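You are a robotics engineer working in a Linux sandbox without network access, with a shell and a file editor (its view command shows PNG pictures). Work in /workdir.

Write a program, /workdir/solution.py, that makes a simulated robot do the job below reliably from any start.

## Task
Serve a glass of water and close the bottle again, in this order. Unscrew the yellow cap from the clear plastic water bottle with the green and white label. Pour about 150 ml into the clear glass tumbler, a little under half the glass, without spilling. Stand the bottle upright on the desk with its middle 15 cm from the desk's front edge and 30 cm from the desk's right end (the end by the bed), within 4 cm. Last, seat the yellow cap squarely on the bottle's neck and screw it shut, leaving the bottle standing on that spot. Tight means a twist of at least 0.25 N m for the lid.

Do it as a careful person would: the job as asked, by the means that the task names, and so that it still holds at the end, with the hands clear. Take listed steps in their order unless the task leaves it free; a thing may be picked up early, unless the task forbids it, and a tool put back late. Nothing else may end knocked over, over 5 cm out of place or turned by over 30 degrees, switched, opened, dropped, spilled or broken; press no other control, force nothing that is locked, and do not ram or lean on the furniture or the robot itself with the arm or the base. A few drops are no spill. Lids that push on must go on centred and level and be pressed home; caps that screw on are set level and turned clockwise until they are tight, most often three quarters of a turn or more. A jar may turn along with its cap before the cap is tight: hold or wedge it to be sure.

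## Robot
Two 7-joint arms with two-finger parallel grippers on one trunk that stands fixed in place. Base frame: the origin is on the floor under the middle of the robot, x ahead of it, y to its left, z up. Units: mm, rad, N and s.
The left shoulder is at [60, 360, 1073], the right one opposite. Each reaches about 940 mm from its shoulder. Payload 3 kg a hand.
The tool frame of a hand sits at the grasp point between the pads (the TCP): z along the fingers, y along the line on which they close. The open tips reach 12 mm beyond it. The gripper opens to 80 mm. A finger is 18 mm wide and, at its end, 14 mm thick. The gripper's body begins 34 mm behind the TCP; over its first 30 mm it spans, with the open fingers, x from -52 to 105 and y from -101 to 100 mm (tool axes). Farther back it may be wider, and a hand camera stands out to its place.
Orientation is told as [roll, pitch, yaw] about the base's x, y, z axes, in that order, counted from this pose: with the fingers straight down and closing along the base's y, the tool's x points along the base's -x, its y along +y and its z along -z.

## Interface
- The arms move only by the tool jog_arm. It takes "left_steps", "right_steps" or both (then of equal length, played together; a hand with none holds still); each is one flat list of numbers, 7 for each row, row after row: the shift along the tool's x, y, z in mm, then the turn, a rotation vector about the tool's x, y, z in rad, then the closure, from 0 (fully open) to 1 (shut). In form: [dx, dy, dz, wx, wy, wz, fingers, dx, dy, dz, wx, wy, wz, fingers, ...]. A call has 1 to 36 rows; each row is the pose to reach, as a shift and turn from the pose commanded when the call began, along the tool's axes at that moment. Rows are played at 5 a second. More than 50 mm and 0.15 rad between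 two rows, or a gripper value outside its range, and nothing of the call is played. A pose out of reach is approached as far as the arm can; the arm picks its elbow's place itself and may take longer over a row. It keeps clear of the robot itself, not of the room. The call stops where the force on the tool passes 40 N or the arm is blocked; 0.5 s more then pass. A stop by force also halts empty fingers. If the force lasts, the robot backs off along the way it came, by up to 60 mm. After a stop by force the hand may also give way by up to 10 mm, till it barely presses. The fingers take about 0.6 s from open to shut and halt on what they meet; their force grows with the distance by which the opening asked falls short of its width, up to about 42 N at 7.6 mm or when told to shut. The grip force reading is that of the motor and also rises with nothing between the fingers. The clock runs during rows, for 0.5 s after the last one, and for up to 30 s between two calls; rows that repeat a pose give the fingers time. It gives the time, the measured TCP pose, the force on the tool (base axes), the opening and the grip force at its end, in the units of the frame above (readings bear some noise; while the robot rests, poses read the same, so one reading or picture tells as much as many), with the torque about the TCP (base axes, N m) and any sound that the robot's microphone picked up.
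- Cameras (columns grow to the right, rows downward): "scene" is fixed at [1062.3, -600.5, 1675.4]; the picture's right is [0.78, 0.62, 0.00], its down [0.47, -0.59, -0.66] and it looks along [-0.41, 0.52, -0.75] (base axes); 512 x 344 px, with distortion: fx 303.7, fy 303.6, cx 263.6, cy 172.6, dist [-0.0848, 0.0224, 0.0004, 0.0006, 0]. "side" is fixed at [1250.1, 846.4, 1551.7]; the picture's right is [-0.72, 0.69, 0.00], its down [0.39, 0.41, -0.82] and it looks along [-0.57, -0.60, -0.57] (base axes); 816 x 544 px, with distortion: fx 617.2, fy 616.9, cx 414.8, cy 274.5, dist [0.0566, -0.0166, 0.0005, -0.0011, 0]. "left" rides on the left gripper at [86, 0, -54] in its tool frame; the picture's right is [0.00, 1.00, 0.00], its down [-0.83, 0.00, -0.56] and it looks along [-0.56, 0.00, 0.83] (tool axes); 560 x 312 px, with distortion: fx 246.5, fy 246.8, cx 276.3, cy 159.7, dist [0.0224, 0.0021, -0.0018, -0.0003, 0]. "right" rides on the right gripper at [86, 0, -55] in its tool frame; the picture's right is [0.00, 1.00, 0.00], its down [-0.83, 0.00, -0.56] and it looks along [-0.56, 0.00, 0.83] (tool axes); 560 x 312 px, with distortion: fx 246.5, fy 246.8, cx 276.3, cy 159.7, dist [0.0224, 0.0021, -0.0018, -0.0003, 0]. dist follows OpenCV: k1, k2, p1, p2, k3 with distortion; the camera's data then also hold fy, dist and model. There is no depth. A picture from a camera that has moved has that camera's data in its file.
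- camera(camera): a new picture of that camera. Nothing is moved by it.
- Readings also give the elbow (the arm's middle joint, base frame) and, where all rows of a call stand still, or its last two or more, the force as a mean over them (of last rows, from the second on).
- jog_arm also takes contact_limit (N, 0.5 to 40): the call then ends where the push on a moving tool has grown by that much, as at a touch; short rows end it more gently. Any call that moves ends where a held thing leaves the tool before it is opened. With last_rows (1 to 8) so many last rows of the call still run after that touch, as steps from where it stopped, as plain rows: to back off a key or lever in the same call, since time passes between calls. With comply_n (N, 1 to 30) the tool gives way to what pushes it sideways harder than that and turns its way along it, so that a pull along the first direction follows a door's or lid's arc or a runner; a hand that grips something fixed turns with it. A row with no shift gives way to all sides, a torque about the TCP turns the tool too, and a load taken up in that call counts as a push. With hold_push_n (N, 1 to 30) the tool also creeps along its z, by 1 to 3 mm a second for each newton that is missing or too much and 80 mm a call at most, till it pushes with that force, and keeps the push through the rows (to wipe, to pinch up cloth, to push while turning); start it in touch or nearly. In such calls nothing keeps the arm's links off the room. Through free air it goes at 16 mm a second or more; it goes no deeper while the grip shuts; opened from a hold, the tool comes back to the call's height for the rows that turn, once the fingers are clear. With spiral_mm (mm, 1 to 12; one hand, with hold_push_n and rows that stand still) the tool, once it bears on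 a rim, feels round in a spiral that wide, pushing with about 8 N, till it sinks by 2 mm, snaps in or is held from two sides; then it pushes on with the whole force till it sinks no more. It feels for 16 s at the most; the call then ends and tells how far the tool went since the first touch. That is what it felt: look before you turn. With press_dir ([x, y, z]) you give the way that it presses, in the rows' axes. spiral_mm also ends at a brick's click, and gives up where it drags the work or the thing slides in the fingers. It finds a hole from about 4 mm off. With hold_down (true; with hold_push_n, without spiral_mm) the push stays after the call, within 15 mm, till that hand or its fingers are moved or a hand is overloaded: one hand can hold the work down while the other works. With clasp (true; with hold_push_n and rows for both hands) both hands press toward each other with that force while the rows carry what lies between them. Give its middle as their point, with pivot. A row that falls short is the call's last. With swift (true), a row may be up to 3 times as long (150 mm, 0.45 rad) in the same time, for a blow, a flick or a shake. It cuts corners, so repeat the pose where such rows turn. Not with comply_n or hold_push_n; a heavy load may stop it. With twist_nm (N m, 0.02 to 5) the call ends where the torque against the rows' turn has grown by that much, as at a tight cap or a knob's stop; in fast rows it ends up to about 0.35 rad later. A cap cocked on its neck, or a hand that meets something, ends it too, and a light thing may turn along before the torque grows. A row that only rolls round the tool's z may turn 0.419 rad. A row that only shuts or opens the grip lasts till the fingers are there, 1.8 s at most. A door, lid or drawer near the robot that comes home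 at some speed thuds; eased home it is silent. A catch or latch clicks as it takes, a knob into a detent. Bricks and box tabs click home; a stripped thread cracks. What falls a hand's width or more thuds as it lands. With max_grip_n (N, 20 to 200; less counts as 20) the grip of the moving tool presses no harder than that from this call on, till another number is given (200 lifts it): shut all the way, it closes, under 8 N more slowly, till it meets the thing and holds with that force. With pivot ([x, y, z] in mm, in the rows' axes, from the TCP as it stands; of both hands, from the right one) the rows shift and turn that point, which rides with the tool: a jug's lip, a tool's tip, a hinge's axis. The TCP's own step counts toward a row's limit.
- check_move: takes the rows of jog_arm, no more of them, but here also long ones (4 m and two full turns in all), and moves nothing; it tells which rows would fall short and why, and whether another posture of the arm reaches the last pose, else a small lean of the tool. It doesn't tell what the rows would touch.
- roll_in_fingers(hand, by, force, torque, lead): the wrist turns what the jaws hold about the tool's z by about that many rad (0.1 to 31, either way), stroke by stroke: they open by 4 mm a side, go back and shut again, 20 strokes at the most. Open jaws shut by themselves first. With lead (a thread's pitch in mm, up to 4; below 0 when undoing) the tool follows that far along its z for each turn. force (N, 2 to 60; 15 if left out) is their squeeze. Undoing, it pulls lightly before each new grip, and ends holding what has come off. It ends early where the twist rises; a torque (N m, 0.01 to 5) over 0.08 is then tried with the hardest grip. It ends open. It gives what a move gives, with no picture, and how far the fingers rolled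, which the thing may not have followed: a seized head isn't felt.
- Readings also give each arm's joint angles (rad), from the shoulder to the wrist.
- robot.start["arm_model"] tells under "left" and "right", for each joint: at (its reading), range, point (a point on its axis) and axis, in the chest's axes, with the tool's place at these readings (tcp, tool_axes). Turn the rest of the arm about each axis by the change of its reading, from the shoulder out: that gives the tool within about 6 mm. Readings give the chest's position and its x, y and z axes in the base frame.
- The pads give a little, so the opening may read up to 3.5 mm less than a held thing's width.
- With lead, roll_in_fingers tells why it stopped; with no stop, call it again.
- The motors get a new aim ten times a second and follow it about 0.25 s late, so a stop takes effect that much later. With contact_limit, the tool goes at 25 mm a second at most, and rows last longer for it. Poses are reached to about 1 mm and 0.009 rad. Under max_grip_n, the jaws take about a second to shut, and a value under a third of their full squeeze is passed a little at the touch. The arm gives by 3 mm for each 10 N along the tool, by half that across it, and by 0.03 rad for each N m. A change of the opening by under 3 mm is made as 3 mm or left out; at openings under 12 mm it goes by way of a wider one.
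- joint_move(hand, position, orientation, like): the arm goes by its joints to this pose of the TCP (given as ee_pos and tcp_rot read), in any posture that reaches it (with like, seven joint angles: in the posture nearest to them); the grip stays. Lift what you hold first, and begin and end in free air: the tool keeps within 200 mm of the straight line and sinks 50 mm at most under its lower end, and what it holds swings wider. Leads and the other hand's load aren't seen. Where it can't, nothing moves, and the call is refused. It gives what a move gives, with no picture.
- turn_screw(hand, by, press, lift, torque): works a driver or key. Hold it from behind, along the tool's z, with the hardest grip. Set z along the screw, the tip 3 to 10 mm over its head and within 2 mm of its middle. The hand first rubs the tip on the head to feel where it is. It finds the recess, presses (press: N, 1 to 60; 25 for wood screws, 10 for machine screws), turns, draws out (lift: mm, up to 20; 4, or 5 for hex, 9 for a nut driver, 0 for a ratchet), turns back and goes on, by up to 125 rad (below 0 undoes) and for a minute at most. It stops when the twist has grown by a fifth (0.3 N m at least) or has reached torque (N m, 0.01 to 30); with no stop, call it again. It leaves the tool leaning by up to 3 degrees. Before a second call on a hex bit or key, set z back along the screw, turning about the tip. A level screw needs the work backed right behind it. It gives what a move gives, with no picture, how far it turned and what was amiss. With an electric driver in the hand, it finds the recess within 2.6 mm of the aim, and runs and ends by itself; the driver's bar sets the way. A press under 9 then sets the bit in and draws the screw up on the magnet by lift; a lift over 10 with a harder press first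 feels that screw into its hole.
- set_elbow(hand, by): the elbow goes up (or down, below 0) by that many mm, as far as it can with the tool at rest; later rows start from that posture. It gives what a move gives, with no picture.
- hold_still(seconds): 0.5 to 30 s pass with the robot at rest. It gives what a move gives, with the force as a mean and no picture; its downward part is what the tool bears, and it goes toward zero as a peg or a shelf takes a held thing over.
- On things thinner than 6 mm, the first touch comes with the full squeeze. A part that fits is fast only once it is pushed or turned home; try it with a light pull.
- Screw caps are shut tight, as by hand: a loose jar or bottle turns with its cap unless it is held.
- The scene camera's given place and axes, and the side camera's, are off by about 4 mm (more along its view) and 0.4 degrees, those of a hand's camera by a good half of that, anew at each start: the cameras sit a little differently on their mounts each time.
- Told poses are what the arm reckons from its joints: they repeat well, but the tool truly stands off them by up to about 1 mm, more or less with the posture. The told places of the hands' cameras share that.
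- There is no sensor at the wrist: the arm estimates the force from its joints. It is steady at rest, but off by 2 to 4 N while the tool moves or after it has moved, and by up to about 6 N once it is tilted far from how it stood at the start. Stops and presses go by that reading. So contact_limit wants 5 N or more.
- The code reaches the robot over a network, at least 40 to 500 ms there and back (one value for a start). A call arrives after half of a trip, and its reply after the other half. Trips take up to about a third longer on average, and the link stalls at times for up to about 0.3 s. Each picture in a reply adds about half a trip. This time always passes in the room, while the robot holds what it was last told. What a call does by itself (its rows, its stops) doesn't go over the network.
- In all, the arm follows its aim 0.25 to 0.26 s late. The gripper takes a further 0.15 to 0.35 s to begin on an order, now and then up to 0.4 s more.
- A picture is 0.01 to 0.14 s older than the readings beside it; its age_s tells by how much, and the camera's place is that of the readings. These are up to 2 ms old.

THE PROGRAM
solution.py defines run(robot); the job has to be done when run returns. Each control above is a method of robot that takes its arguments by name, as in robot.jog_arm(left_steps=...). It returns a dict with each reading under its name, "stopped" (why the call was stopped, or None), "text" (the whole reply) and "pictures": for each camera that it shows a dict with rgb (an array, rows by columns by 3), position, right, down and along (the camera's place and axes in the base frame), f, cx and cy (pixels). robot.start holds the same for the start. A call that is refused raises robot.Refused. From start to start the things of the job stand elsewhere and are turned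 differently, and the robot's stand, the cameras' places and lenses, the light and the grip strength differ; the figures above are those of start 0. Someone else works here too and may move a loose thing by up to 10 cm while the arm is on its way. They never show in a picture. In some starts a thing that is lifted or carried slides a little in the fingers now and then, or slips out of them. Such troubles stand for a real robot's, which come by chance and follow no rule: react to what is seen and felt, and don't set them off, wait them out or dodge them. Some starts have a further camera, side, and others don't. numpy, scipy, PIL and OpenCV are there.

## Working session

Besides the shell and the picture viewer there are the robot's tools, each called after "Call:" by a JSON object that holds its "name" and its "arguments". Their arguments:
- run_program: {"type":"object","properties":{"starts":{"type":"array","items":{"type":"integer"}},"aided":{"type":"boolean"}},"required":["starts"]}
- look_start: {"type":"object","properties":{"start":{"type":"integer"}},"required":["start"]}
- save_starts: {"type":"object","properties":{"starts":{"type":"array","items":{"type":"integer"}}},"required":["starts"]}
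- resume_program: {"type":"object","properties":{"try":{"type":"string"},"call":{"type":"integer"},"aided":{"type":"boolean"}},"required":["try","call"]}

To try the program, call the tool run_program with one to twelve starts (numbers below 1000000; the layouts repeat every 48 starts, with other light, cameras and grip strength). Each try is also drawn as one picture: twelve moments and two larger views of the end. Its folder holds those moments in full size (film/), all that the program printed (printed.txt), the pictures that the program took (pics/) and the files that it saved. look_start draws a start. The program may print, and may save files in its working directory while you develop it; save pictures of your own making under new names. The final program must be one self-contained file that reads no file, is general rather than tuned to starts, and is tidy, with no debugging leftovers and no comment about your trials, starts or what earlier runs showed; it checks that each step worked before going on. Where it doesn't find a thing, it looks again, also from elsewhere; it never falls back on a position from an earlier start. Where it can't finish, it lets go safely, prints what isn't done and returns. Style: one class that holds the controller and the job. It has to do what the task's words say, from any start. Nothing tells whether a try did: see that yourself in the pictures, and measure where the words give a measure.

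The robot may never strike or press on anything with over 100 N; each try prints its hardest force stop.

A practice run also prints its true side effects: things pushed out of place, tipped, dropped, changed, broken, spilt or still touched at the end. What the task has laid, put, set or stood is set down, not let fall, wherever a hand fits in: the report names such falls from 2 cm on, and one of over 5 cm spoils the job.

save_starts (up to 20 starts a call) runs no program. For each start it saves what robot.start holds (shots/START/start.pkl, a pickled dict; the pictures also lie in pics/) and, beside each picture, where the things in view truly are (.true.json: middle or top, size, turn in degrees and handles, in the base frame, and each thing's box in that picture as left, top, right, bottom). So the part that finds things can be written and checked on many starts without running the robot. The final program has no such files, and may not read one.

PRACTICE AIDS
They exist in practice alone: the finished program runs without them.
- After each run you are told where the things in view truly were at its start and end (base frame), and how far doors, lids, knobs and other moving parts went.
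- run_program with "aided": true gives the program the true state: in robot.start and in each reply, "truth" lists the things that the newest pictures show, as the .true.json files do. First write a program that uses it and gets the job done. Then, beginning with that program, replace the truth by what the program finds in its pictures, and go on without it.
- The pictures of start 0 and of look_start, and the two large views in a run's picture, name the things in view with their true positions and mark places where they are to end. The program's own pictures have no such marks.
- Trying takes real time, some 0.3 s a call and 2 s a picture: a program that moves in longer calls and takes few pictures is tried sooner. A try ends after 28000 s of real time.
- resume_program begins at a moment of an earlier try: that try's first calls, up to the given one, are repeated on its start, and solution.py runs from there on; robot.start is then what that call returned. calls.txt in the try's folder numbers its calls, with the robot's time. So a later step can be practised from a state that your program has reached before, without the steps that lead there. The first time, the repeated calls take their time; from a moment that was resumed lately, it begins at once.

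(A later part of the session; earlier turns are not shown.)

Call:
{"name": "run_program", "arguments": {"starts": [14,16,17,18,19,20,21,22,23,24,25,26], "aided": true}}

```text
start 14: the program ran to its end; ended at 287 s after 174 calls; force stops 0; side effects: none; picture: runs/020_start14/film.png
truly, at the start (base frame, mm): water bottle middle [712.0, 126.0, 886.0], turned 165.0 degrees; tumbler middle [669.0, 11.0, 826.0], turned 46.0 degrees; front desk strip top [755.0, 135.0, 780.0], turned -90.0 degrees; lid middle [712.0, 126.0, 990.0], turned 165.0 degrees
truly, at the end (base frame, mm): water bottle middle [768.0, -223.0, 886.0], turned 158.0 degrees; tumbler middle [669.0, 11.0, 826.0], turned 46.0 degrees; front desk strip top [755.0, 135.0, 780.0], turned -90.0 degrees; lid middle [768.0, -223.0, 990.0], turned -154.0 degrees
truly, parts that move: lower blue folder cover turns from 0 (shut) to 178 (open) degrees: -0 at the start, -0 to -0 on the way, -0 at the end; upper blue folder cover turns from 0 (shut) to 178 (open) degrees: -0 at the start, -0 to -0 on the way, -0 at the end; yellow folder cover turns from 0 (shut) to 178 (open) degrees: -0 at the start, -0 to -0 on the way, -0 at the end; number pad zero key slides from 0 (shut) to 3 (open) mm: -0 at the start, -0 to -0 on the way, -0 at the end
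end 4 152 56.0

start 16: the program ran to its end; ended at 262 s after 149 calls; force stops 0; side effects: none; picture: runs/020_start16/film.png
truly, at the start (base frame, mm): water bottle middle [832.0, 351.0, 886.0], turned 104.0 degrees; tumbler middle [697.0, 78.0, 826.0], turned 55.0 degrees; front desk strip top [755.0, 235.0, 780.0], turned -90.0 degrees; lid middle [832.0, 351.0, 990.0], turned 104.0 degrees
truly, at the end (base frame, mm): water bottle middle [767.0, -135.0, 886.0], turned 78.0 degrees; tumbler middle [697.0, 78.0, 826.0], turned 55.0 degrees; front desk strip top [755.0, 235.0, 780.0], turned -90.0 degrees; lid middle [767.0, -135.0, 990.0], turned 146.0 degrees
truly, parts that move: lower blue folder cover turns from 0 (shut) to 178 (open) degrees: -0 at the start, -0 to -0 on the way, -0 at the end; upper blue folder cover turns from 0 (shut) to 178 (open) degrees: -0 at the start, -0 to -0 on the way, -0 at the end; socket one switch turns from -11 (shut) to 11 (open) degrees: -11 at the start, -11 to -11 on the way, -11 at the end; socket two switch turns from -11 (shut) to 11 (open) degrees: -11 at the start, -11 to -11 on the way, -11 at the end; yellow folder cover turns from 0 (shut) to 178 (open) degrees: -0 at the start, -0 to -0 on the way, -0 at the end; number pad zero key slides from 0 (shut) to 3 (open) mm: -0 at the start, -0 to -0 on the way, -0 at the end; right key slides from 0 (shut) to 3 (open) mm: -0 at the start, -0 to -0 on the way, -0 at the end; number pad four key slides from 0 (shut) to 3 (open) mm: -0 at the start, -0 to -0 on the way, -0 at the end
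end 4 147 53.0

start 17: the program ran to its end; ended at 260 s after 157 calls; force stops 0; side effects: none; picture: runs/020_start17/film.png
truly, at the start (base frame, mm): water bottle middle [786.0, 481.0, 886.0], turned -90.0 degrees; tumbler middle [869.0, -32.0, 826.0], turned -12.0 degrees; front desk strip top [755.0, 135.0, 780.0], turned -90.0 degrees; lid middle [786.0, 481.0, 990.0], turned -90.0 degrees
truly, at the end (base frame, mm): water bottle middle [758.0, -222.0, 886.0], turned -142.0 degrees; tumbler middle [869.0, -32.0, 826.0], turned -12.0 degrees; front desk strip top [755.0, 135.0, 780.0], turned -90.0 degrees; lid middle [758.0, -222.0, 990.0], turned -78.0 degrees
truly, parts that move: lower blue folder cover turns from 0 (shut) to 178 (open) degrees: -0 at the start, -0 to -0 on the way, -0 at the end; upper blue folder cover turns from 0 (shut) to 178 (open) degrees: -0 at the start, -0 to -0 on the way, -0 at the end; yellow folder cover turns from 0 (shut) to 178 (open) degrees: -0 at the start, -0 to -0 on the way, -0 at the end; socket one switch turns from -11 (shut) to 11 (open) degrees: -11 at the start, -11 to -11 on the way, -11 at the end; socket two switch turns from -11 (shut) to 11 (open) degrees: -11 at the start, -11 to -11 on the way, -11 at the end; socket three switch turns from -11 (shut) to 11 (open) degrees: -11 at the start, -11 to -11 on the way, -11 at the end; socket four switch turns from -11 (shut) to 11 (open) degrees: -11 at the start, -11 to -11 on the way, -11 at the end; number pad zero key slides from 0 (shut) to 3 (open) mm: -0 at the start, -0 to -0 on the way, -0 at the end
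end 4 150 54.5

start 18: the program ran to its end; ended at 266 s after 141 calls; force stops 0; side effects: none; picture: runs/020_start18/film.png
truly, at the start (base frame, mm): water bottle middle [823.0, 122.0, 886.0], turned 37.0 degrees; tumbler middle [768.0, -15.0, 826.0], turned 78.0 degrees; front desk strip top [755.0, 185.0, 780.0], turned -90.0 degrees; lid middle [823.0, 122.0, 990.0], turned 37.0 degrees
truly, at the end (base frame, mm): water bottle middle [775.0, -179.0, 886.0], turned 15.0 degrees; tumbler middle [768.0, -15.0, 826.0], turned 78.0 degrees; front desk strip top [755.0, 185.0, 780.0], turned -90.0 degrees; lid middle [775.0, -179.0, 990.0], turned 63.0 degrees
truly, parts that move: lower blue folder cover turns from 0 (shut) to 178 (open) degrees: -0 at the start, -0 to -0 on the way, -0 at the end; upper blue folder cover turns from 0 (shut) to 178 (open) degrees: -0 at the start, -0 to -0 on the way, -0 at the end; yellow folder cover turns from 0 (shut) to 178 (open) degrees: -0 at the start, -0 to -0 on the way, -0 at the end; number pad zero key slides from 0 (shut) to 3 (open) mm: -0 at the start, -0 to -0 on the way, -0 at the end; left key slides from 0 (shut) to 3 (open) mm: -0 at the start, -0 to -0 on the way, -0 at the end; right ctrl key slides from 0 (shut) to 3 (open) mm: -0 at the start, -0 to -0 on the way, -0 at the end; number pad enter key slides from 0 (shut) to 3 (open) mm: -0 at the start, -0 to -0 on the way, -0 at the end; right shift key slides from 0 (shut) to 3 (open) mm: -0 at the start, -0 to -0 on the way, -0 at the end
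end 4 151 54.5

start 19: the program ran to its end; ended at 209 s after 139 calls; force stops 0; side effects: none; picture: runs/020_start19/film.png
truly, at the start (base frame, mm): water bottle middle [646.0, 126.0, 886.0], turned -100.0 degrees; tumbler middle [779.0, 30.0, 826.0], turned 76.0 degrees; front desk strip top [755.0, 185.0, 780.0], turned -90.0 degrees; lid middle [646.0, 126.0, 990.0], turned -100.0 degrees
truly, at the end (base frame, mm): water bottle middle [769.0, -176.0, 886.0], turned -110.0 degrees; tumbler middle [779.0, 30.0, 826.0], turned 76.0 degrees; front desk strip top [755.0, 185.0, 780.0], turned -90.0 degrees; lid middle [769.0, -176.0, 990.0], turned -46.0 degrees
truly, parts that move: lower blue folder cover turns from 0 (shut) to 178 (open) degrees: -0 at the start, -0 to -0 on the way, -0 at the end; upper blue folder cover turns from 0 (shut) to 178 (open) degrees: -0 at the start, -0 to -0 on the way, -0 at the end; yellow folder cover turns from 0 (shut) to 178 (open) degrees: -0 at the start, -0 to -0 on the way, -0 at the end; number pad zero key slides from 0 (shut) to 3 (open) mm: -0 at the start, -0 to -0 on the way, -0 at the end; right key slides from 0 (shut) to 3 (open) mm: -0 at the start, -0 to -0 on the way, -0 at the end; number pad dot key slides from 0 (shut) to 3 (open) mm: -0 at the start, -0 to -0 on the way, -0 at the end; number pad enter key slides from 0 (shut) to 3 (open) mm: -0 at the start, -0 to -0 on the way, -0 at the end; number pad one key slides from 0 (shut) to 3 (open) mm: -0 at the start, -0 to -0 on the way, -0 at the end
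end 4 148 54.5

start 20: the program ran to its end; ended at 219 s after 153 calls; force stops 0; side effects: none; picture: runs/020_start20/film.png
truly, at the start (base frame, mm): water bottle middle [860.0, 325.0, 886.0], turned -16.0 degrees; tumbler middle [782.0, -86.0, 826.0], turned 30.0 degrees; front desk strip top [755.0, 135.0, 780.0], turned -90.0 degrees; lid middle [860.0, 325.0, 990.0], turned -16.0 degrees
truly, at the end (base frame, mm): water bottle middle [763.0, -221.0, 886.0], turned -47.0 degrees; tumbler middle [782.0, -86.0, 826.0], turned 30.0 degrees; front desk strip top [755.0, 135.0, 780.0], turned -90.0 degrees; lid middle [763.0, -221.0, 990.0], turned -44.0 degrees
truly, parts that move: lower blue folder cover turns from 0 (shut) to 178 (open) degrees: -0 at the start, -0 to -0 on the way, -0 at the end; upper blue folder cover turns from 0 (shut) to 178 (open) degrees: -0 at the start, -0 to -0 on the way, -0 at the end; yellow folder cover turns from 0 (shut) to 178 (open) degrees: -0 at the start, -0 to -0 on the way, -0 at the end; socket one switch turns from -11 (shut) to 11 (open) degrees: -11 at the start, -11 to -11 on the way, -11 at the end; socket three switch turns from -11 (shut) to 11 (open) degrees: -11 at the start, -11 to -11 on the way, -11 at the end; number pad zero key slides from 0 (shut) to 3 (open) mm: -0 at the start, -0 to -0 on the way, -0 at the end; right key slides from 0 (shut) to 3 (open) mm: -0 at the start, -0 to -0 on the way, -0 at the end; number pad dot key slides from 0 (shut) to 3 (open) mm: -0 at the start, -0 to -0 on the way, -0 at the end
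end 4 147 53.0

start 21: the program ran to its end; ended at 276 s after 145 calls; force stops 0; side effects: none; picture: runs/020_start21/film.png
truly, at the start (base frame, mm): water bottle middle [732.0, 210.0, 886.0], turned -20.0 degrees; tumbler middle [858.0, 205.0, 826.0], turned 41.0 degrees; front desk strip top [805.0, 235.0, 780.0], turned -90.0 degrees; lid middle [732.0, 210.0, 990.0], turned -20.0 degrees
truly, at the end (base frame, mm): water bottle middle [796.0, -131.0, 886.0], turned -46.0 degrees; tumbler middle [858.0, 205.0, 826.0], turned 41.0 degrees; front desk strip top [805.0, 235.0, 780.0], turned -90.0 degrees; lid middle [796.0, -131.0, 990.0], turned -27.0 degrees
truly, parts that move: lower blue folder cover turns from 0 (shut) to 178 (open) degrees: -0 at the start, -0 to -0 on the way, -0 at the end; upper blue folder cover turns from 0 (shut) to 178 (open) degrees: -0 at the start, -0 to -0 on the way, -0 at the end; number pad zero key slides from 0 (shut) to 3 (open) mm: -0 at the start, -0 to -0 on the way, -0 at the end; right key slides from 0 (shut) to 3 (open) mm: -0 at the start, -0 to -0 on the way, -0 at the end; number pad dot key slides from 0 (shut) to 3 (open) mm: -0 at the start, -0 to -0 on the way, -0 at the end; down key slides from 0 (shut) to 3 (open) mm: -0 at the start, -0 to -0 on the way, -0 at the end; left key slides from 0 (shut) to 3 (open) mm: -0 at the start, -0 to -0 on the way, -0 at the end; yellow folder cover turns from 0 (shut) to 178 (open) degrees: -0 at the start, -0 to -0 on the way, -0 at the end
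end 4 151 54.5

start 22: the program ran to its end; ended at 261 s after 178 calls; force stops 0; side effects: none; picture: runs/020_start22/film.png
truly, at the start (base frame, mm): water bottle middle [703.0, 417.0, 886.0], turned 17.0 degrees; tumbler middle [754.0, 1.0, 826.0], turned 153.0 degrees; front desk strip top [705.0, 235.0, 780.0], turned -90.0 degrees
truly, at the end (base frame, mm): water bottle middle [724.0, -142.0, 886.0], turned -18.0 degrees; tumbler middle [754.0, 1.0, 826.0], turned 153.0 degrees; front desk strip top [705.0, 235.0, 780.0], turned -90.0 degrees; lid middle [724.0, -142.0, 990.0], turned 60.0 degrees
truly, parts that move: lower blue folder cover turns from 0 (shut) to 178 (open) degrees: -0 at the start, -0 to -0 on the way, -0 at the end; upper blue folder cover turns from 0 (shut) to 178 (open) degrees: -0 at the start, -0 to -0 on the way, -0 at the end; yellow folder cover turns from 0 (shut) to 178 (open) degrees: -0 at the start, -0 to -0 on the way, -0 at the end; socket one switch turns from -11 (shut) to 11 (open) degrees: -11 at the start, -11 to -11 on the way, -11 at the end; number pad zero key slides from 0 (shut) to 3 (open) mm: -0 at the start, -0 to -0 on the way, -0 at the end; number pad dot key slides from 0 (shut) to 3 (open) mm: -0 at the start, -0 to -0 on the way, -0 at the end; right key slides from 0 (shut) to 3 (open) mm: -0 at the start, -0 to -0 on the way, -0 at the end; down key slides from 0 (shut) to 3 (open) mm: -0 at the start, -0 to -0 on the way, -0 at the end
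end 4 149 53.5

start 23: the program ran to its end; ended at 305 s after 176 calls; force stops 0; side effects: none; picture: runs/020_start23/film.png
truly, at the start (base frame, mm): water bottle middle [796.0, 326.0, 886.0], turned 40.0 degrees; tumbler middle [697.0, 11.0, 826.0], turned -42.0 degrees; front desk strip top [755.0, 185.0, 780.0], turned -90.0 degrees; lid middle [796.0, 326.0, 990.0], turned 40.0 degrees
truly, at the end (base frame, mm): water bottle middle [772.0, -177.0, 886.0], turned 26.0 degrees; tumbler middle [697.0, 11.0, 826.0], turned -42.0 degrees; front desk strip top [755.0, 185.0, 780.0], turned -90.0 degrees; lid middle [772.0, -177.0, 990.0], turned 129.0 degrees
truly, parts that move: lower blue folder cover turns from 0 (shut) to 178 (open) degrees: -0 at the start, -0 to -0 on the way, -0 at the end; upper blue folder cover turns from 0 (shut) to 178 (open) degrees: -0 at the start, -0 to -0 on the way, -0 at the end; yellow folder cover turns from 0 (shut) to 178 (open) degrees: -0 at the start, -0 to -0 on the way, -0 at the end; socket one switch turns from -11 (shut) to 11 (open) degrees: -11 at the start, -11 to -11 on the way, -11 at the end; socket two switch turns from -11 (shut) to 11 (open) degrees: -11 at the start, -11 to -11 on the way, -11 at the end; number pad zero key slides from 0 (shut) to 3 (open) mm: -0 at the start, -0 to -0 on the way, -0 at the end; number pad dot key slides from 0 (shut) to 3 (open) mm: -0 at the start, -0 to -0 on the way, -0 at the end; right key slides from 0 (shut) to 3 (open) mm: -0 at the start, -0 to -0 on the way, -0 at the end
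end 4 146 53.5

start 24: the program ran to its end; ended at 274 s after 148 calls; force stops 0; side effects: none; picture: runs/020_start24/film.png
truly, at the start (base frame, mm): water bottle middle [849.0, 185.0, 886.0], turned -90.0 degrees; tumbler middle [843.0, -82.0, 826.0], turned -55.0 degrees; front desk strip top [805.0, 185.0, 780.0], turned -90.0 degrees; lid middle [849.0, 185.0, 990.0], turned -90.0 degrees
truly, at the end (base frame, mm): water bottle middle [801.0, -171.0, 886.0], turned -103.0 degrees; tumbler middle [843.0, -82.0, 826.0], turned -55.0 degrees; front desk strip top [805.0, 185.0, 780.0], turned -90.0 degrees; lid middle [801.0, -171.0, 990.0], turned -57.0 degrees
truly, parts that move: lower blue folder cover turns from 0 (shut) to 178 (open) degrees: -0 at the start, -0 to -0 on the way, -0 at the end; upper blue folder cover turns from 0 (shut) to 178 (open) degrees: -0 at the start, -0 to -0 on the way, -0 at the end; yellow folder cover turns from 0 (shut) to 178 (open) degrees: -0 at the start, -0 to -0 on the way, -0 at the end; number pad zero key slides from 0 (shut) to 3 (open) mm: -0 at the start, -0 to -0 on the way, -0 at the end; right key slides from 0 (shut) to 3 (open) mm: -0 at the start, -0 to -0 on the way, -0 at the end; number pad dot key slides from 0 (shut) to 3 (open) mm: -0 at the start, -0 to -0 on the way, -0 at the end; down key slides from 0 (shut) to 3 (open) mm: -0 at the start, -0 to -0 on the way, -0 at the end; left key slides from 0 (shut) to 3 (open) mm: -0 at the start, -0 to -0 on the way, -0 at the end
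end 4 152 55.0

start 25: the program ran to its end; ended at 260 s after 164 calls; force stops 0; side effects: none; picture: runs/020_start25/film.png
truly, at the start (base frame, mm): water bottle middle [781.0, 252.0, 886.0], turned 38.0 degrees; tumbler middle [830.0, -21.0, 826.0], turned 100.0 degrees; front desk strip top [705.0, 185.0, 780.0], turned -90.0 degrees; lid middle [781.0, 252.0, 990.0], turned 38.0 degrees
truly, at the end (base frame, mm): water bottle middle [724.0, -174.0, 886.0], turned 9.0 degrees; tumbler middle [830.0, -21.0, 826.0], turned 100.0 degrees; front desk strip top [705.0, 185.0, 780.0], turned -90.0 degrees; lid middle [724.0, -174.0, 990.0], turned 0.0 degrees
truly, parts that move: lower blue folder cover turns from 0 (shut) to 178 (open) degrees: -0 at the start, -0 to -0 on the way, -0 at the end; upper blue folder cover turns from 0 (shut) to 178 (open) degrees: -0 at the start, -0 to -0 on the way, -0 at the end; yellow folder cover turns from 0 (shut) to 178 (open) degrees: -0 at the start, -0 to -0 on the way, -0 at the end; right key slides from 0 (shut) to 3 (open) mm: -0 at the start, -0 to -0 on the way, -0 at the end; down key slides from 0 (shut) to 3 (open) mm: -0 at the start, -0 to -0 on the way, -0 at the end; left key slides from 0 (shut) to 3 (open) mm: -0 at the start, -0 to -0 on the way, -0 at the end; right ctrl key slides from 0 (shut) to 3 (open) mm: -0 at the start, -0 to -0 on the way, -0 at the end; number pad zero key slides from 0 (shut) to 3 (open) mm: -0 at the start, -0 to -0 on the way, -0 at the end
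end 4 151 54.5

start 26: the program ran to its end; ended at 333 s after 182 calls; force stops 0; side effects: none; picture: runs/020_start26/film.png
truly, at the start (base frame, mm): water bottle middle [702.0, 321.0, 886.0], turned -105.0 degrees; tumbler middle [737.0, -34.0, 826.0], turned -18.0 degrees; front desk strip top [705.0, 185.0, 780.0], turned -90.0 degrees; lid middle [702.0, 321.0, 990.0], turned -105.0 degrees
truly, at the end (base frame, mm): water bottle middle [721.0, -176.0, 886.0], turned -142.0 degrees; tumbler middle [737.0, -34.0, 826.0], turned -18.0 degrees; front desk strip top [705.0, 185.0, 780.0], turned -90.0 degrees; lid middle [721.0, -176.0, 990.0], turned -101.0 degrees
truly, parts that move: lower blue folder cover turns from 0 (shut) to 178 (open) degrees: -0 at the start, -0 to -0 on the way, -0 at the end; upper blue folder cover turns from 0 (shut) to 178 (open) degrees: -0 at the start, -0 to -0 on the way, -0 at the end; yellow folder cover turns from 0 (shut) to 178 (open) degrees: -0 at the start, -0 to -0 on the way, -0 at the end; socket one switch turns from -11 (shut) to 11 (open) degrees: -11 at the start, -11 to -11 on the way, -11 at the end; number pad zero key slides from 0 (shut) to 3 (open) mm: -0 at the start, -0 to -0 on the way, -0 at the end; right key slides from 0 (shut) to 3 (open) mm: -0 at the start, -0 to -0 on the way, -0 at the end; number pad dot key slides from 0 (shut) to 3 (open) mm: -0 at the start, -0 to -0 on the way, -0 at the end; number pad enter key slides from 0 (shut) to 3 (open) mm: -0 at the start, -0 to -0 on the way, -0 at the end
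end 4 153 55.5
```

```bash
cd /workdir && ls && wc -l src/*.py && cat lg.sh && ls runs | tail -30
```

```text
_dev.py
_e1.py
_e2.py
_e3.py
_e4.py
_e5.py
_kin.py
build.py
core.py
dev1.py
dev1_old.py
ed.py
kin.py
kin0.py
ky.py
ky2.py
ky3.py
ky4.py
ky5.py
ky6.py
levels.pkl
lg.sh
m1.py
mk.sh
mock.py
mont.py
offl.py
p1.py
p10.py
p2.py
p3.py
p4.py
p5.py
p6.py
p7.py
p8.py
p9.py
pics
pk.py
q1.py
q2.py
q3.py
q4.py
runs
see0.py
shots
solution.py
src
src_bak_0600
src_old
start0
t1.py
t10.py
t11.py
t12.py
t13.py
t2.py
t3.py
t4.py
t5.py
t6.py
t7.py
t8.py
t9.py
tab.py
view
wl.py
x1.py
x2.py
x3.py
x4.py
   99 src/a_head.py
  186 src/b_geom.py
   92 src/c_ctrl.py
  300 src/d_plan.py
  215 src/e_see.py
  586 src/f_job.py
 1478 total
#!/bin/bash
# compact log
for d in "$@"; do echo "=== $d"; sed 's/np.float64//g; s/stopped in row [0-9]* //; s/the force on the tool changed by as much as was asked/touch/' runs/$d/log.txt | grep -vE "plan_|water_level -> 0.00|-> True $|see_glass|park_right|clear_|^ *(find_glass|meter|set_down|pour|stand_on_spot|close_bottle|take_bottle|centre_over_cap|tighten|seat_cap|pick_cap) t=" | sed 's/^ *//' | cut -c1-170; done
017_start2
017_start3
017_start31
017_start4
017_start5
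017_start6
017_start7
017_start8
017_start9
018_start4
019_start11
019_start12
019_start31
019_start4
019_start5
019_start6
019_start7
019_start9
020_start14
020_start16
020_start17
020_start18
020_start19
020_start20
020_start21
020_start22
020_start23
020_start24
020_start25
020_start26
```

```bash
cd /workdir && cat src/a_head.py src/b_geom.py src/c_ctrl.py
```

```text
"""Serve a glass of water and close the bottle again.

The left hand holds the bottle from the side (its camera below the fingers) and pours.
The right hand turns the cap from above and keeps it meanwhile; its camera watches the desk.
All lengths are in mm and in the base frame unless a comment says otherwise.
"""
import itertools

import cv2
import numpy as np
from scipy.spatial.transform import Rotation, Slerp

LEFT, RIGHT = "left", "right"
UP = np.array([0.0, 0.0, 1.0])
FINGERS_DOWN = np.diag([-1.0, 1.0, -1.0])
CAMERA_PLACE = np.array([86.0, 0.0, -55.0])  # in the tool's axes

# The job.
POUR_ML = 150.0
SPOT_FROM_CORNER = np.array([150.0, 300.0])
SPOT_LEEWAY = 28.0
TIGHT_NM = 0.45
STEPS = ("unscrewing the cap", "pouring the water", "standing the bottle on its spot", "screwing the cap shut")

# The room and the things. Heights of things count from the desk top.
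DESK_Z = 780.0
EDGE_SHADE = 5.0  # the cloth's colours fade so far inside the desk's edges
FREE_DEPTH = 270.0  # behind this strip along the front edge lies clutter
CLUTTER_HEIGHT = 65.0
TALL_DEPTH = 430.0  # from here on stand the computer and the monitors
GLASS_HEIGHT, GLASS_RIM, GLASS_FOOT = 92.0, 38.7, 30.6
WELL_FLOOR, WELL_RADII = 11.5, (31.0, 38.2)  # the glass's inside
LEVELS = np.arange(4, 80, 0.5)
BOTTLE_HEIGHT, BOTTLE_RADIUS, MOUTH_RADIUS = 213.0, 32.0, 12.0
LABEL_BOTTOM, LABEL_RADIUS = 65.0, 31.5
RING_BOTTOM, RING_TOP = 199.3, 202.7  # the yellow ring that stays on the neck
CAP_TOP, CAP_HEIGHT, CAP_RADIUS = 216.5, 13.0, 15.8
THREAD_PITCH = 3.0
SHUT_GAP, SEATED_GAP = 2.2, 5.6  # between ring and cap

# The flow: each rad of tilt past its onset lets so many ml out, which take so many seconds to follow.
ML_PER_RAD, FLOW_LAG = 1090.0, 3.3
FIRST_TILT, LAST_TILT = np.radians(60), np.radians(97)

# Places and yaws from which the hands look down, high over everything on the desk.
CORNER_VIEWS = ((770, -250, 1130, -1.4), (700, -330, 1160, -0.9), (620, -380, 1160, -1.6), (560, -420, 1180, -0.2))
DESK_VIEWS = {
    LEFT: ((650, 270, 1190, 0), (660, 440, 1190, 0), (690, 330, 1170, 0.9), (670, 130, 1170, -0.8), (560, 200, 1180, 0)),
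    RIGHT: ((650, -120, 1160, 0), (680, -60, 1150, 0.9), (680, -300, 1130, 0.4))}
LEFT_REST, RIGHT_REST = (440, 60, 127), (540, -20, 20)  # from the shoulders
LOOK_HEIGHT = 42.0  # of the right tool over a cap or a neck that it aims at

# How the things are held. The open bottle buckles in a hard grip.
HOLD_HEIGHT, HOLD_SHORT, HOLD_PITCH = 132.0, 4.0, 0.14
BOTTLE_GRIP_N, CAP_GRIP_N = 20, 30
CAP_HOLD_HEIGHT = 213.5
LOW_LIFT, HIGH_LIFT, CARRY_STEP = 20.0, 115.0, 30.0
FLIP_LEANS = (0.42, -0.96)

# Balls (x, y, z, radius) that fill the bottle, the hand and the arm's links, each in its own axes.
BOTTLE_BALLS = np.array(
    [(0, 0, z, 32) for z in (32, 60, 88, 112, 132)] + [(0, 0, 160, 25), (0, 0, 180, 18), (0, 0, 199, 17)]
    + [(22 * np.cos(a), 22 * np.sin(a), 9, 9) for a in np.arange(8) * np.pi / 4], float)
HAND_BALLS = np.array(
    [(x, y, z, 10) for x, z in ((-13, -44), (13, -44), (-22, -85), (22, -85)) for y in np.linspace(-91, 91, 7)]
    + [(0, y, z, 11) for y, z in ((-45, 1), (45, 1), (-55, -22), (55, -22))]
    + [(86, 0, -62, 24), (56, 0, -86, 12), (-34, 0, -60, 22), (0, 0, -122, 45), (0, 0, -165, 45), (0, 0, -215, 46)],
    float)
WRIST_BALLS = np.array([(0, -5, 0, 56), (-50, 0, 5, 50), (-88, 0, -20, 52)], float)
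FOREARM_BALLS = np.array([(0, 0, -380, 70), (0, 0, -300, 60), (0, 0, -230, 58), (0, 40, -180, 45), (0, 75, -120, 38),
                          (0, 80, -60, 38), (0, 75, 0, 55), (0, 30, 0, 55)], float)
UPPER_ARM_BALLS = np.array([(0, -50, 0, 75), (0, 50, 0, 75), (-60, 0, -70, 70), (-82, 0, -160, 70)], float)


class WaterServer:
    """Holds the controller and the job."""

    def __init__(self, robot):
        self.robot = robot
        self.state = {}
        self.take_reply(robot.start)
        self.closure = {LEFT: 0.0, RIGHT: 0.0}
        models, chest = robot.start["arm_model"], np.array(robot.start["chest position"])
        self.shoulder = {hand: chest + model["point"][0] for hand, model in models.items()}
        self.handedness = {hand: np.sign(model["axis"][0][2]) for hand, model in models.items()}
        self.limits = np.array(models[LEFT]["range"])
        self.start_joints = self.joints(LEFT)
        self.mount_error = {LEFT: np.zeros(3), RIGHT: np.zeros(3)}  # of the hands' cameras, in the tools' axes
        self.corner = None  # the desk's front right corner
        self.glass = None
        self.bottle = None
        self.cap = None  # where it lies on the desk
        self.heading = None  # the way the left fingers point while they hold the upright bottle
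        self.holding = False
        self.first_hold = None  # where the label showed the bottle's foot just after it was gripped
        self.slide = 0.0  # how far the bottle has sunk in the fingers since
        self.pour_plan, self.tilt = None, 0.0
        self.level, self.poured = 0.0, 0.0
        self.steps_done = 0
    # ---------------------------------------------------------------- geometry

    @staticmethod
    def turn(axis, angle):
        """Rotation matrices about the x (0), y (1) or z (2) axis."""
        angle = np.asarray(angle, float)
        matrix = np.zeros(angle.shape + (3, 3))
        i, j = (axis + 1) % 3, (axis + 2) % 3
        matrix[..., axis, axis] = 1
        matrix[..., i, i] = matrix[..., j, j] = np.cos(angle)
        matrix[..., j, i] = np.sin(angle)
        matrix[..., i, j] = -np.sin(angle)
        return matrix

    @staticmethod
    def way(angle):
        return np.stack([np.cos(angle), np.sin(angle)], -1)

    @staticmethod
    def bearing(vector):
        return np.arctan2(vector[..., 1], vector[..., 0])

    @staticmethod
    def wrap(angle):
        return (angle + np.pi) % (2 * np.pi) - np.pi

    @staticmethod
    def at_height(place, height):
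        """Points that lie so high over these places on the desk."""
        x, y, z = np.broadcast_arrays(place[..., 0], place[..., 1], DESK_Z + np.asarray(height, float))
        return np.stack([x, y, z], -1)

    @staticmethod
    def placed(balls, origin, axes):
        centres = origin[..., None, :] + balls[:, :3] @ np.swapaxes(axes, -1, -2)
        return np.concatenate([centres, np.broadcast_to(balls[:, 3:], centres.shape[:-1] + (1,))], -1)

    @staticmethod
    def line(start, end, steps):
        """Poses on the straight way between two poses, without the first."""
        share = np.arange(1, steps + 1)[:, None] / steps
        swing = Rotation.from_matrix(end[1] @ start[1].T).as_rotvec()
        return start[0] + share * (end[0] - start[0]), Rotation.from_rotvec(share * swing).as_matrix() @ start[1]

    @staticmethod
    def polyline(corners, count):
        """Evenly spaced points on the way through these corners, and its length."""
        corners = np.array(corners)
        run = np.append(0, np.cumsum(np.linalg.norm(np.diff(corners, axis=0), axis=1) + 1e-6))
        return np.stack([np.interp(np.linspace(0, run[-1], count), run, c) for c in corners.T], -1), run[-1]

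    def chain(self, poses, steps):
        parts = [self.line(a, b, steps) for a, b in zip(poses, poses[1:])]
        return np.concatenate([part[0] for part in parts]), np.concatenate([part[1] for part in parts])

    def from_above(self, yaw, lean=0.0):
        """Tool axes with the fingers down, leaning towards the way the hand's camera looks."""
        return self.turn(2, yaw) @ self.turn(1, -np.asarray(lean)) @ FINGERS_DOWN

    def hold_pose(self, foot, axes):
        """The left tool's pose for a held bottle with this foot and these axes (x: heading, z: to the mouth)."""
        grip = np.array([-HOLD_SHORT, 0.0, HOLD_HEIGHT + self.slide])
        return foot + axes @ grip, axes @ self.turn(1, np.pi / 2 + HOLD_PITCH)

    def held_bottle(self, position, axes):
        """The foot and the axes of the bottle that the left tool holds in this pose."""
        axes = axes @ self.turn(1, -np.pi / 2 - HOLD_PITCH)
        return position - axes @ np.array([-HOLD_SHORT, 0.0, HOLD_HEIGHT + self.slide]), axes

    def upright_pose(self, place, heading, lift=0.0):
        return self.hold_pose(self.at_height(place, lift), self.turn(2, heading))

    # ---------------------------------------------------------------- the arms' model

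    def links(self, hand, joints):
        """The links' axes, and the places of elbow, wrist and tool, at these joint angles."""
        axes, frame = [], np.eye(3)
        for i in range(7):
            step = self.turn(1, joints[..., i]) if i % 2 else self.turn(2, self.handedness[hand] * joints[..., i])
            frame = frame @ step
            axes.append(frame)
        elbow = self.shoulder[hand] + axes[2] @ [82.5, 0, 316]
        wrist = elbow + axes[3] @ [-82.5, 0, 384]
        return axes, elbow, wrist, wrist + axes[5] @ [-88, 0, 207]

    def arm_balls(self, hand, joints):
        axes, elbow, wrist, tool = self.links(hand, joints)
        mirror = [1, self.handedness[hand], 1, 1]
        return np.concatenate([self.placed(HAND_BALLS, tool, axes[6]), self.placed(WRIST_BALLS * mirror, wrist, axes[5]),
                               self.placed(FOREARM_BALLS * mirror, wrist, axes[4]),
                               self.placed(UPPER_ARM_BALLS, elbow, axes[2])], -2)

    def follow(self, hand, joints, positions, axes):
        """Predicts the postures along several paths, which the arm takes by the least change of its joints.

        Returns the postures and, for each, by how much the tool misses its pose.
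        """
        low, high = self.limits[:, 0] + 0.04, self.limits[:, 1] - 0.04
        low[3] = 0.6  # just short of the stretched elbow
        joints = np.broadcast_to(joints, (len(positions), 7))
        postures, misses = [], []
        for k in range(positions.shape[1]):
            for _ in range(4):
                frames, elbow, wrist, tool = self.links(hand, joints)
                shift = positions[:, k] - tool
                swing = Rotation.from_matrix(axes[:, k] @ np.swapaxes(frames[6], 1, 2)).as_rotvec()
                miss = np.linalg.norm(shift, axis=1) + 200 * np.linalg.norm(swing, axis=1)
                if miss.max() < 0.3:
                    break
                hinges = np.stack([frame[..., 1] if i % 2 else self.handedness[hand] * frame[..., 2]
                                   for i, frame in enumerate(frames)], 1)
                pivots = np.stack(np.broadcast_arrays(*[self.shoulder[hand]] * 3, elbow, wrist, wrist, tool), 1)
                rows = np.concatenate([np.cross(hinges, tool[:, None] - pivots) / 1000, hinges], 2)
                error = np.concatenate([shift / 1000, swing], 1)[..., None]
                for _ in range(2):
                    change = (rows @ np.linalg.solve(np.swapaxes(rows, 1, 2) @ rows + 2e-5 * np.eye(6), error))[..., 0]
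                    stuck = ((joints <= low) & (change < 0)) | ((joints >= high) & (change > 0))
                    rows = rows * ~stuck[..., None]
                change /= np.maximum(1, np.abs(change).max(1, keepdims=True) / 0.35)
                joints = np.clip(joints + change, low, high)
            postures.append(joints)
            misses.append(miss)
        return np.stack(postures, 1), np.stack(misses, 1)

    def side_posture(self, side, position, axes):
        """A left-arm posture for a level hand, its wrist above the hand and bent to one side (+1 or -1)."""
        seed = np.array([0.0, 0.7, 0.0, 1.9, 2.2 * side, 1.0, -2.9])
        seed[0] = -self.bearing(position - self.shoulder[LEFT])
        frames, _, _, tool = self.links(LEFT, seed)
        path = self.line((tool, frames[6]), (position, axes), 8)
        return self.follow(LEFT, seed, path[0][None], path[1][None])[0][0, -1]

    # ---------------------------------------------------------------- clearances

    def floor_under(self, balls):
        """The height of the desk, or of what may stand on it, under these balls."""
        depth = balls[..., 0] + 0.7 * balls[..., 3] - self.corner[0]
        floor = np.where(depth > -40, DESK_Z, 0.0)
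        return floor + CLUTTER_HEIGHT * np.clip((depth - FREE_DEPTH) / 60, 0, 1) + 500 * (depth > TALL_DEPTH)

    def gap_to_desk(self, balls):
        return (balls[..., 2] - balls[..., 3] - self.floor_under(balls)).min(-1)

    @staticmethod
    def gap_to_column(balls, place, radius, height):
        beside = np.linalg.norm(balls[..., :2] - place, axis=-1) - radius
        above = balls[..., 2] - DESK_Z - height
        distance = np.hypot(np.maximum(beside, 0), np.maximum(above, 0)) + np.minimum(np.maximum(beside, above), 0)
        return (distance - balls[..., 3]).min(-1)

    def gap_to_glass(self, balls):
        return self.gap_to_column(balls, self.glass, GLASS_RIM + 1, GLASS_HEIGHT)

    @staticmethod
    def gap_between(balls, others):
        centres, other_centres = balls[..., :3], others[:, :3]
        squares = (centres ** 2).sum(-1)[..., None] - 2 * centres @ other_centres.T + (other_centres ** 2).sum(-1)
        return (np.sqrt(np.maximum(squares, 0)) - balls[..., 3:] - others[:, 3]).min((-1, -2))

    def gap_to_arm(self, balls, others):
        """The gap between the two arms' balls, less an allowance for how roughly the larger ones fit."""
        swell = [1, 1, 1, 1.25]
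        return self.gap_between(balls * swell, others * swell) - 5

    def gap_to_rays(self, targets, cameras, balls):
        """How far these balls keep from the lines of sight."""
        rays = targets[..., None, :] + np.linspace(0.12, 1, 16)[:, None] * (cameras - targets)[:, None]
        return self.gap_between(np.concatenate([rays, np.zeros(rays.shape[:2] + (1,))], -1), balls)

    def rate(self, hand, joints, positions, axes, loaded=False, avoid=None):
        """How much room several paths leave the arm (below 0: none), and the postures along them.

        An arm that starts too near to the balls it is to avoid may stay as near.
        """
        postures, misses = self.follow(hand, joints, positions, axes)
        balls = self.arm_balls(hand, postures)
        room = np.minimum(self.gap_to_desk(balls), self.gap_to_glass(balls))
        if loaded:
            room = np.minimum(room, self.gap_to_glass(self.placed(BOTTLE_BALLS, *self.held_bottle(positions, axes))))
        if avoid is not None:
            too_near = np.maximum(6 - self.gap_to_arm(self.arm_balls(hand, np.atleast_2d(joints)), avoid), 0)
            room = np.minimum(room, np.array([self.gap_to_arm(path, avoid) for path in balls]) + too_near[:, None])
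        to_limit = np.minimum(postures - self.limits[:, 0], self.limits[:, 1] - postures).min(-1)
        ease = np.minimum(6 + 60 * to_limit, 6 + 60 * (postures[..., 3] - 0.6))
        return np.minimum(np.minimum(room, ease), 40 - 25 * misses).min(1), postures

    # ---------------------------------------------------------------- the controller

    def take_reply(self, reply):
        self.state.update({name: value for name, value in reply.items() if name != "pictures"})
        return reply

    def pose(self, hand):
        axes = Rotation.from_euler("xyz", self.state[hand + "_tcp_rot"]).as_matrix() @ FINGERS_DOWN
        return np.array(self.state[hand + "_ee_pos"], float), axes

    def joints(self, hand):
        return np.array(self.state[hand + "_joint angles"], float)

    def opening(self, hand):
        return self.state[hand + "_grip_width"]

    def play(self, hand, positions, axes, **options):
        """Jogs the tool through these poses. Returns why it was stopped, or None."""
        for first in range(0, len(positions), 36):
            origin, frame = self.pose(hand)
            part, part_axes = positions[first:first + 36], axes[first:first + 36]
            rows = np.column_stack([(part - origin) @ frame, Rotation.from_matrix(frame.T @ part_axes).as_rotvec(),
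                                    np.full(len(part), self.closure[hand])])
            reply = self.take_reply(self.robot.jog_arm(**{hand + "_steps": rows.ravel().tolist()}, **options))
            if reply["stopped"]:
                return reply["stopped"]
        return None

    def move(self, hand, *poses, speed=180.0, turn_speed=0.6, **options):
        """Moves on straight lines through these poses (mm/s, rad/s). Returns why it was stopped, or None."""
        poses = [self.pose(hand), *poses]
        parts = []
        for start, end in zip(poses, poses[1:]):
            seconds = max(np.linalg.norm(end[0] - start[0]) / speed,
                          Rotation.from_matrix(end[1] @ start[1].T).magnitude() / turn_speed)
            parts.append(self.line(start, end, max(1, int(np.ceil(5 * seconds - 0.01)))))
        return self.play(hand, *(np.concatenate(column) for column in zip(*parts)), **options)

    def shift(self, hand, offset, **options):
        position, axes = self.pose(hand)
        return self.move(hand, (position + offset, axes), **options)

    def travel(self, hand, *poses, **options):
        """A move through free air, which has to arrive."""
        stopped = self.move(hand, *poses, **options)
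        if stopped or np.linalg.norm(self.pose(hand)[0] - poses[-1][0]) > 8:
            raise RuntimeError(f"the {hand} hand did not arrive ({stopped or 'out of reach'})")

    def glide(self, hand, positions, axes, speed, turn_speed):
        """Moves along a path (mm/s, rad/s), starting and stopping gently. Returns why it was stopped, or None."""
        position, frame = self.pose(hand)
        positions, turns = np.vstack([position, positions]), Rotation.from_matrix(np.concatenate([[frame], axes]))
        spans = np.maximum(np.linalg.norm(np.diff(positions, axis=0), axis=1) / speed,
                           (turns[1:] * turns[:-1].inv()).magnitude() / turn_speed)
        times = np.append(0, np.cumsum(spans + 1e-4))
        steps = int(np.ceil(5 * times[-1])) + 2
        paces = np.minimum(np.minimum(np.arange(1, steps + 1), np.arange(steps, 0, -1)), 3)
        at = np.minimum(np.cumsum(paces) / paces.sum(), 1) * times[-1]
        return self.play(hand, np.stack([np.interp(at, times, column) for column in positions.T], -1),
                         Slerp(times, turns)(at).as_matrix())

    def grip(self, hand, closure, force=None):
        self.closure[hand] = closure
        options = {} if force is None else {"max_grip_n": force}
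        self.take_reply(self.robot.jog_arm(**{hand + "_steps": [0.0] * 6 + [closure]}, **options))
        return self.opening(hand)

    def swing(self, hand, pose, posture):
        """Goes to a pose in free air by the joints, into a posture like this one."""
        orientation = Rotation.from_matrix(pose[1] @ FINGERS_DOWN).as_euler("xyz")
        reply = self.take_reply(self.robot.joint_move(hand=hand, position=pose[0].tolist(),
                                                      orientation=orientation.tolist(), like=posture.tolist()))
        if reply["stopped"]:
            raise RuntimeError(f"the {hand} arm was stopped on its way ({reply['stopped']})")

    def roll(self, angle, torque, lead):
        """Turns the cap, stroke by stroke. Returns why the fingers stopped."""
        reply = self.take_reply(self.robot.roll_in_fingers(hand=RIGHT, by=angle, force=20, torque=torque, lead=lead))
        self.closure[RIGHT] = 1.0 if self.holds_cap() else 1 - self.opening(RIGHT) / 80
        return reply["stopped"] or ""

    def holds_cap(self):
        return 24 < self.opening(RIGHT) < 2 * CAP_RADIUS + 2

    def holds_bottle(self):
        return 44 < self.opening(LEFT) < 2 * BOTTLE_RADIUS + 2

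    def picture(self, hand):
        picture = dict(self.take_reply(self.robot.camera(camera=hand))["pictures"][hand])
        picture["position"] = picture["position"] - self.pose(hand)[1] @ self.mount_error[hand]
        return picture
```

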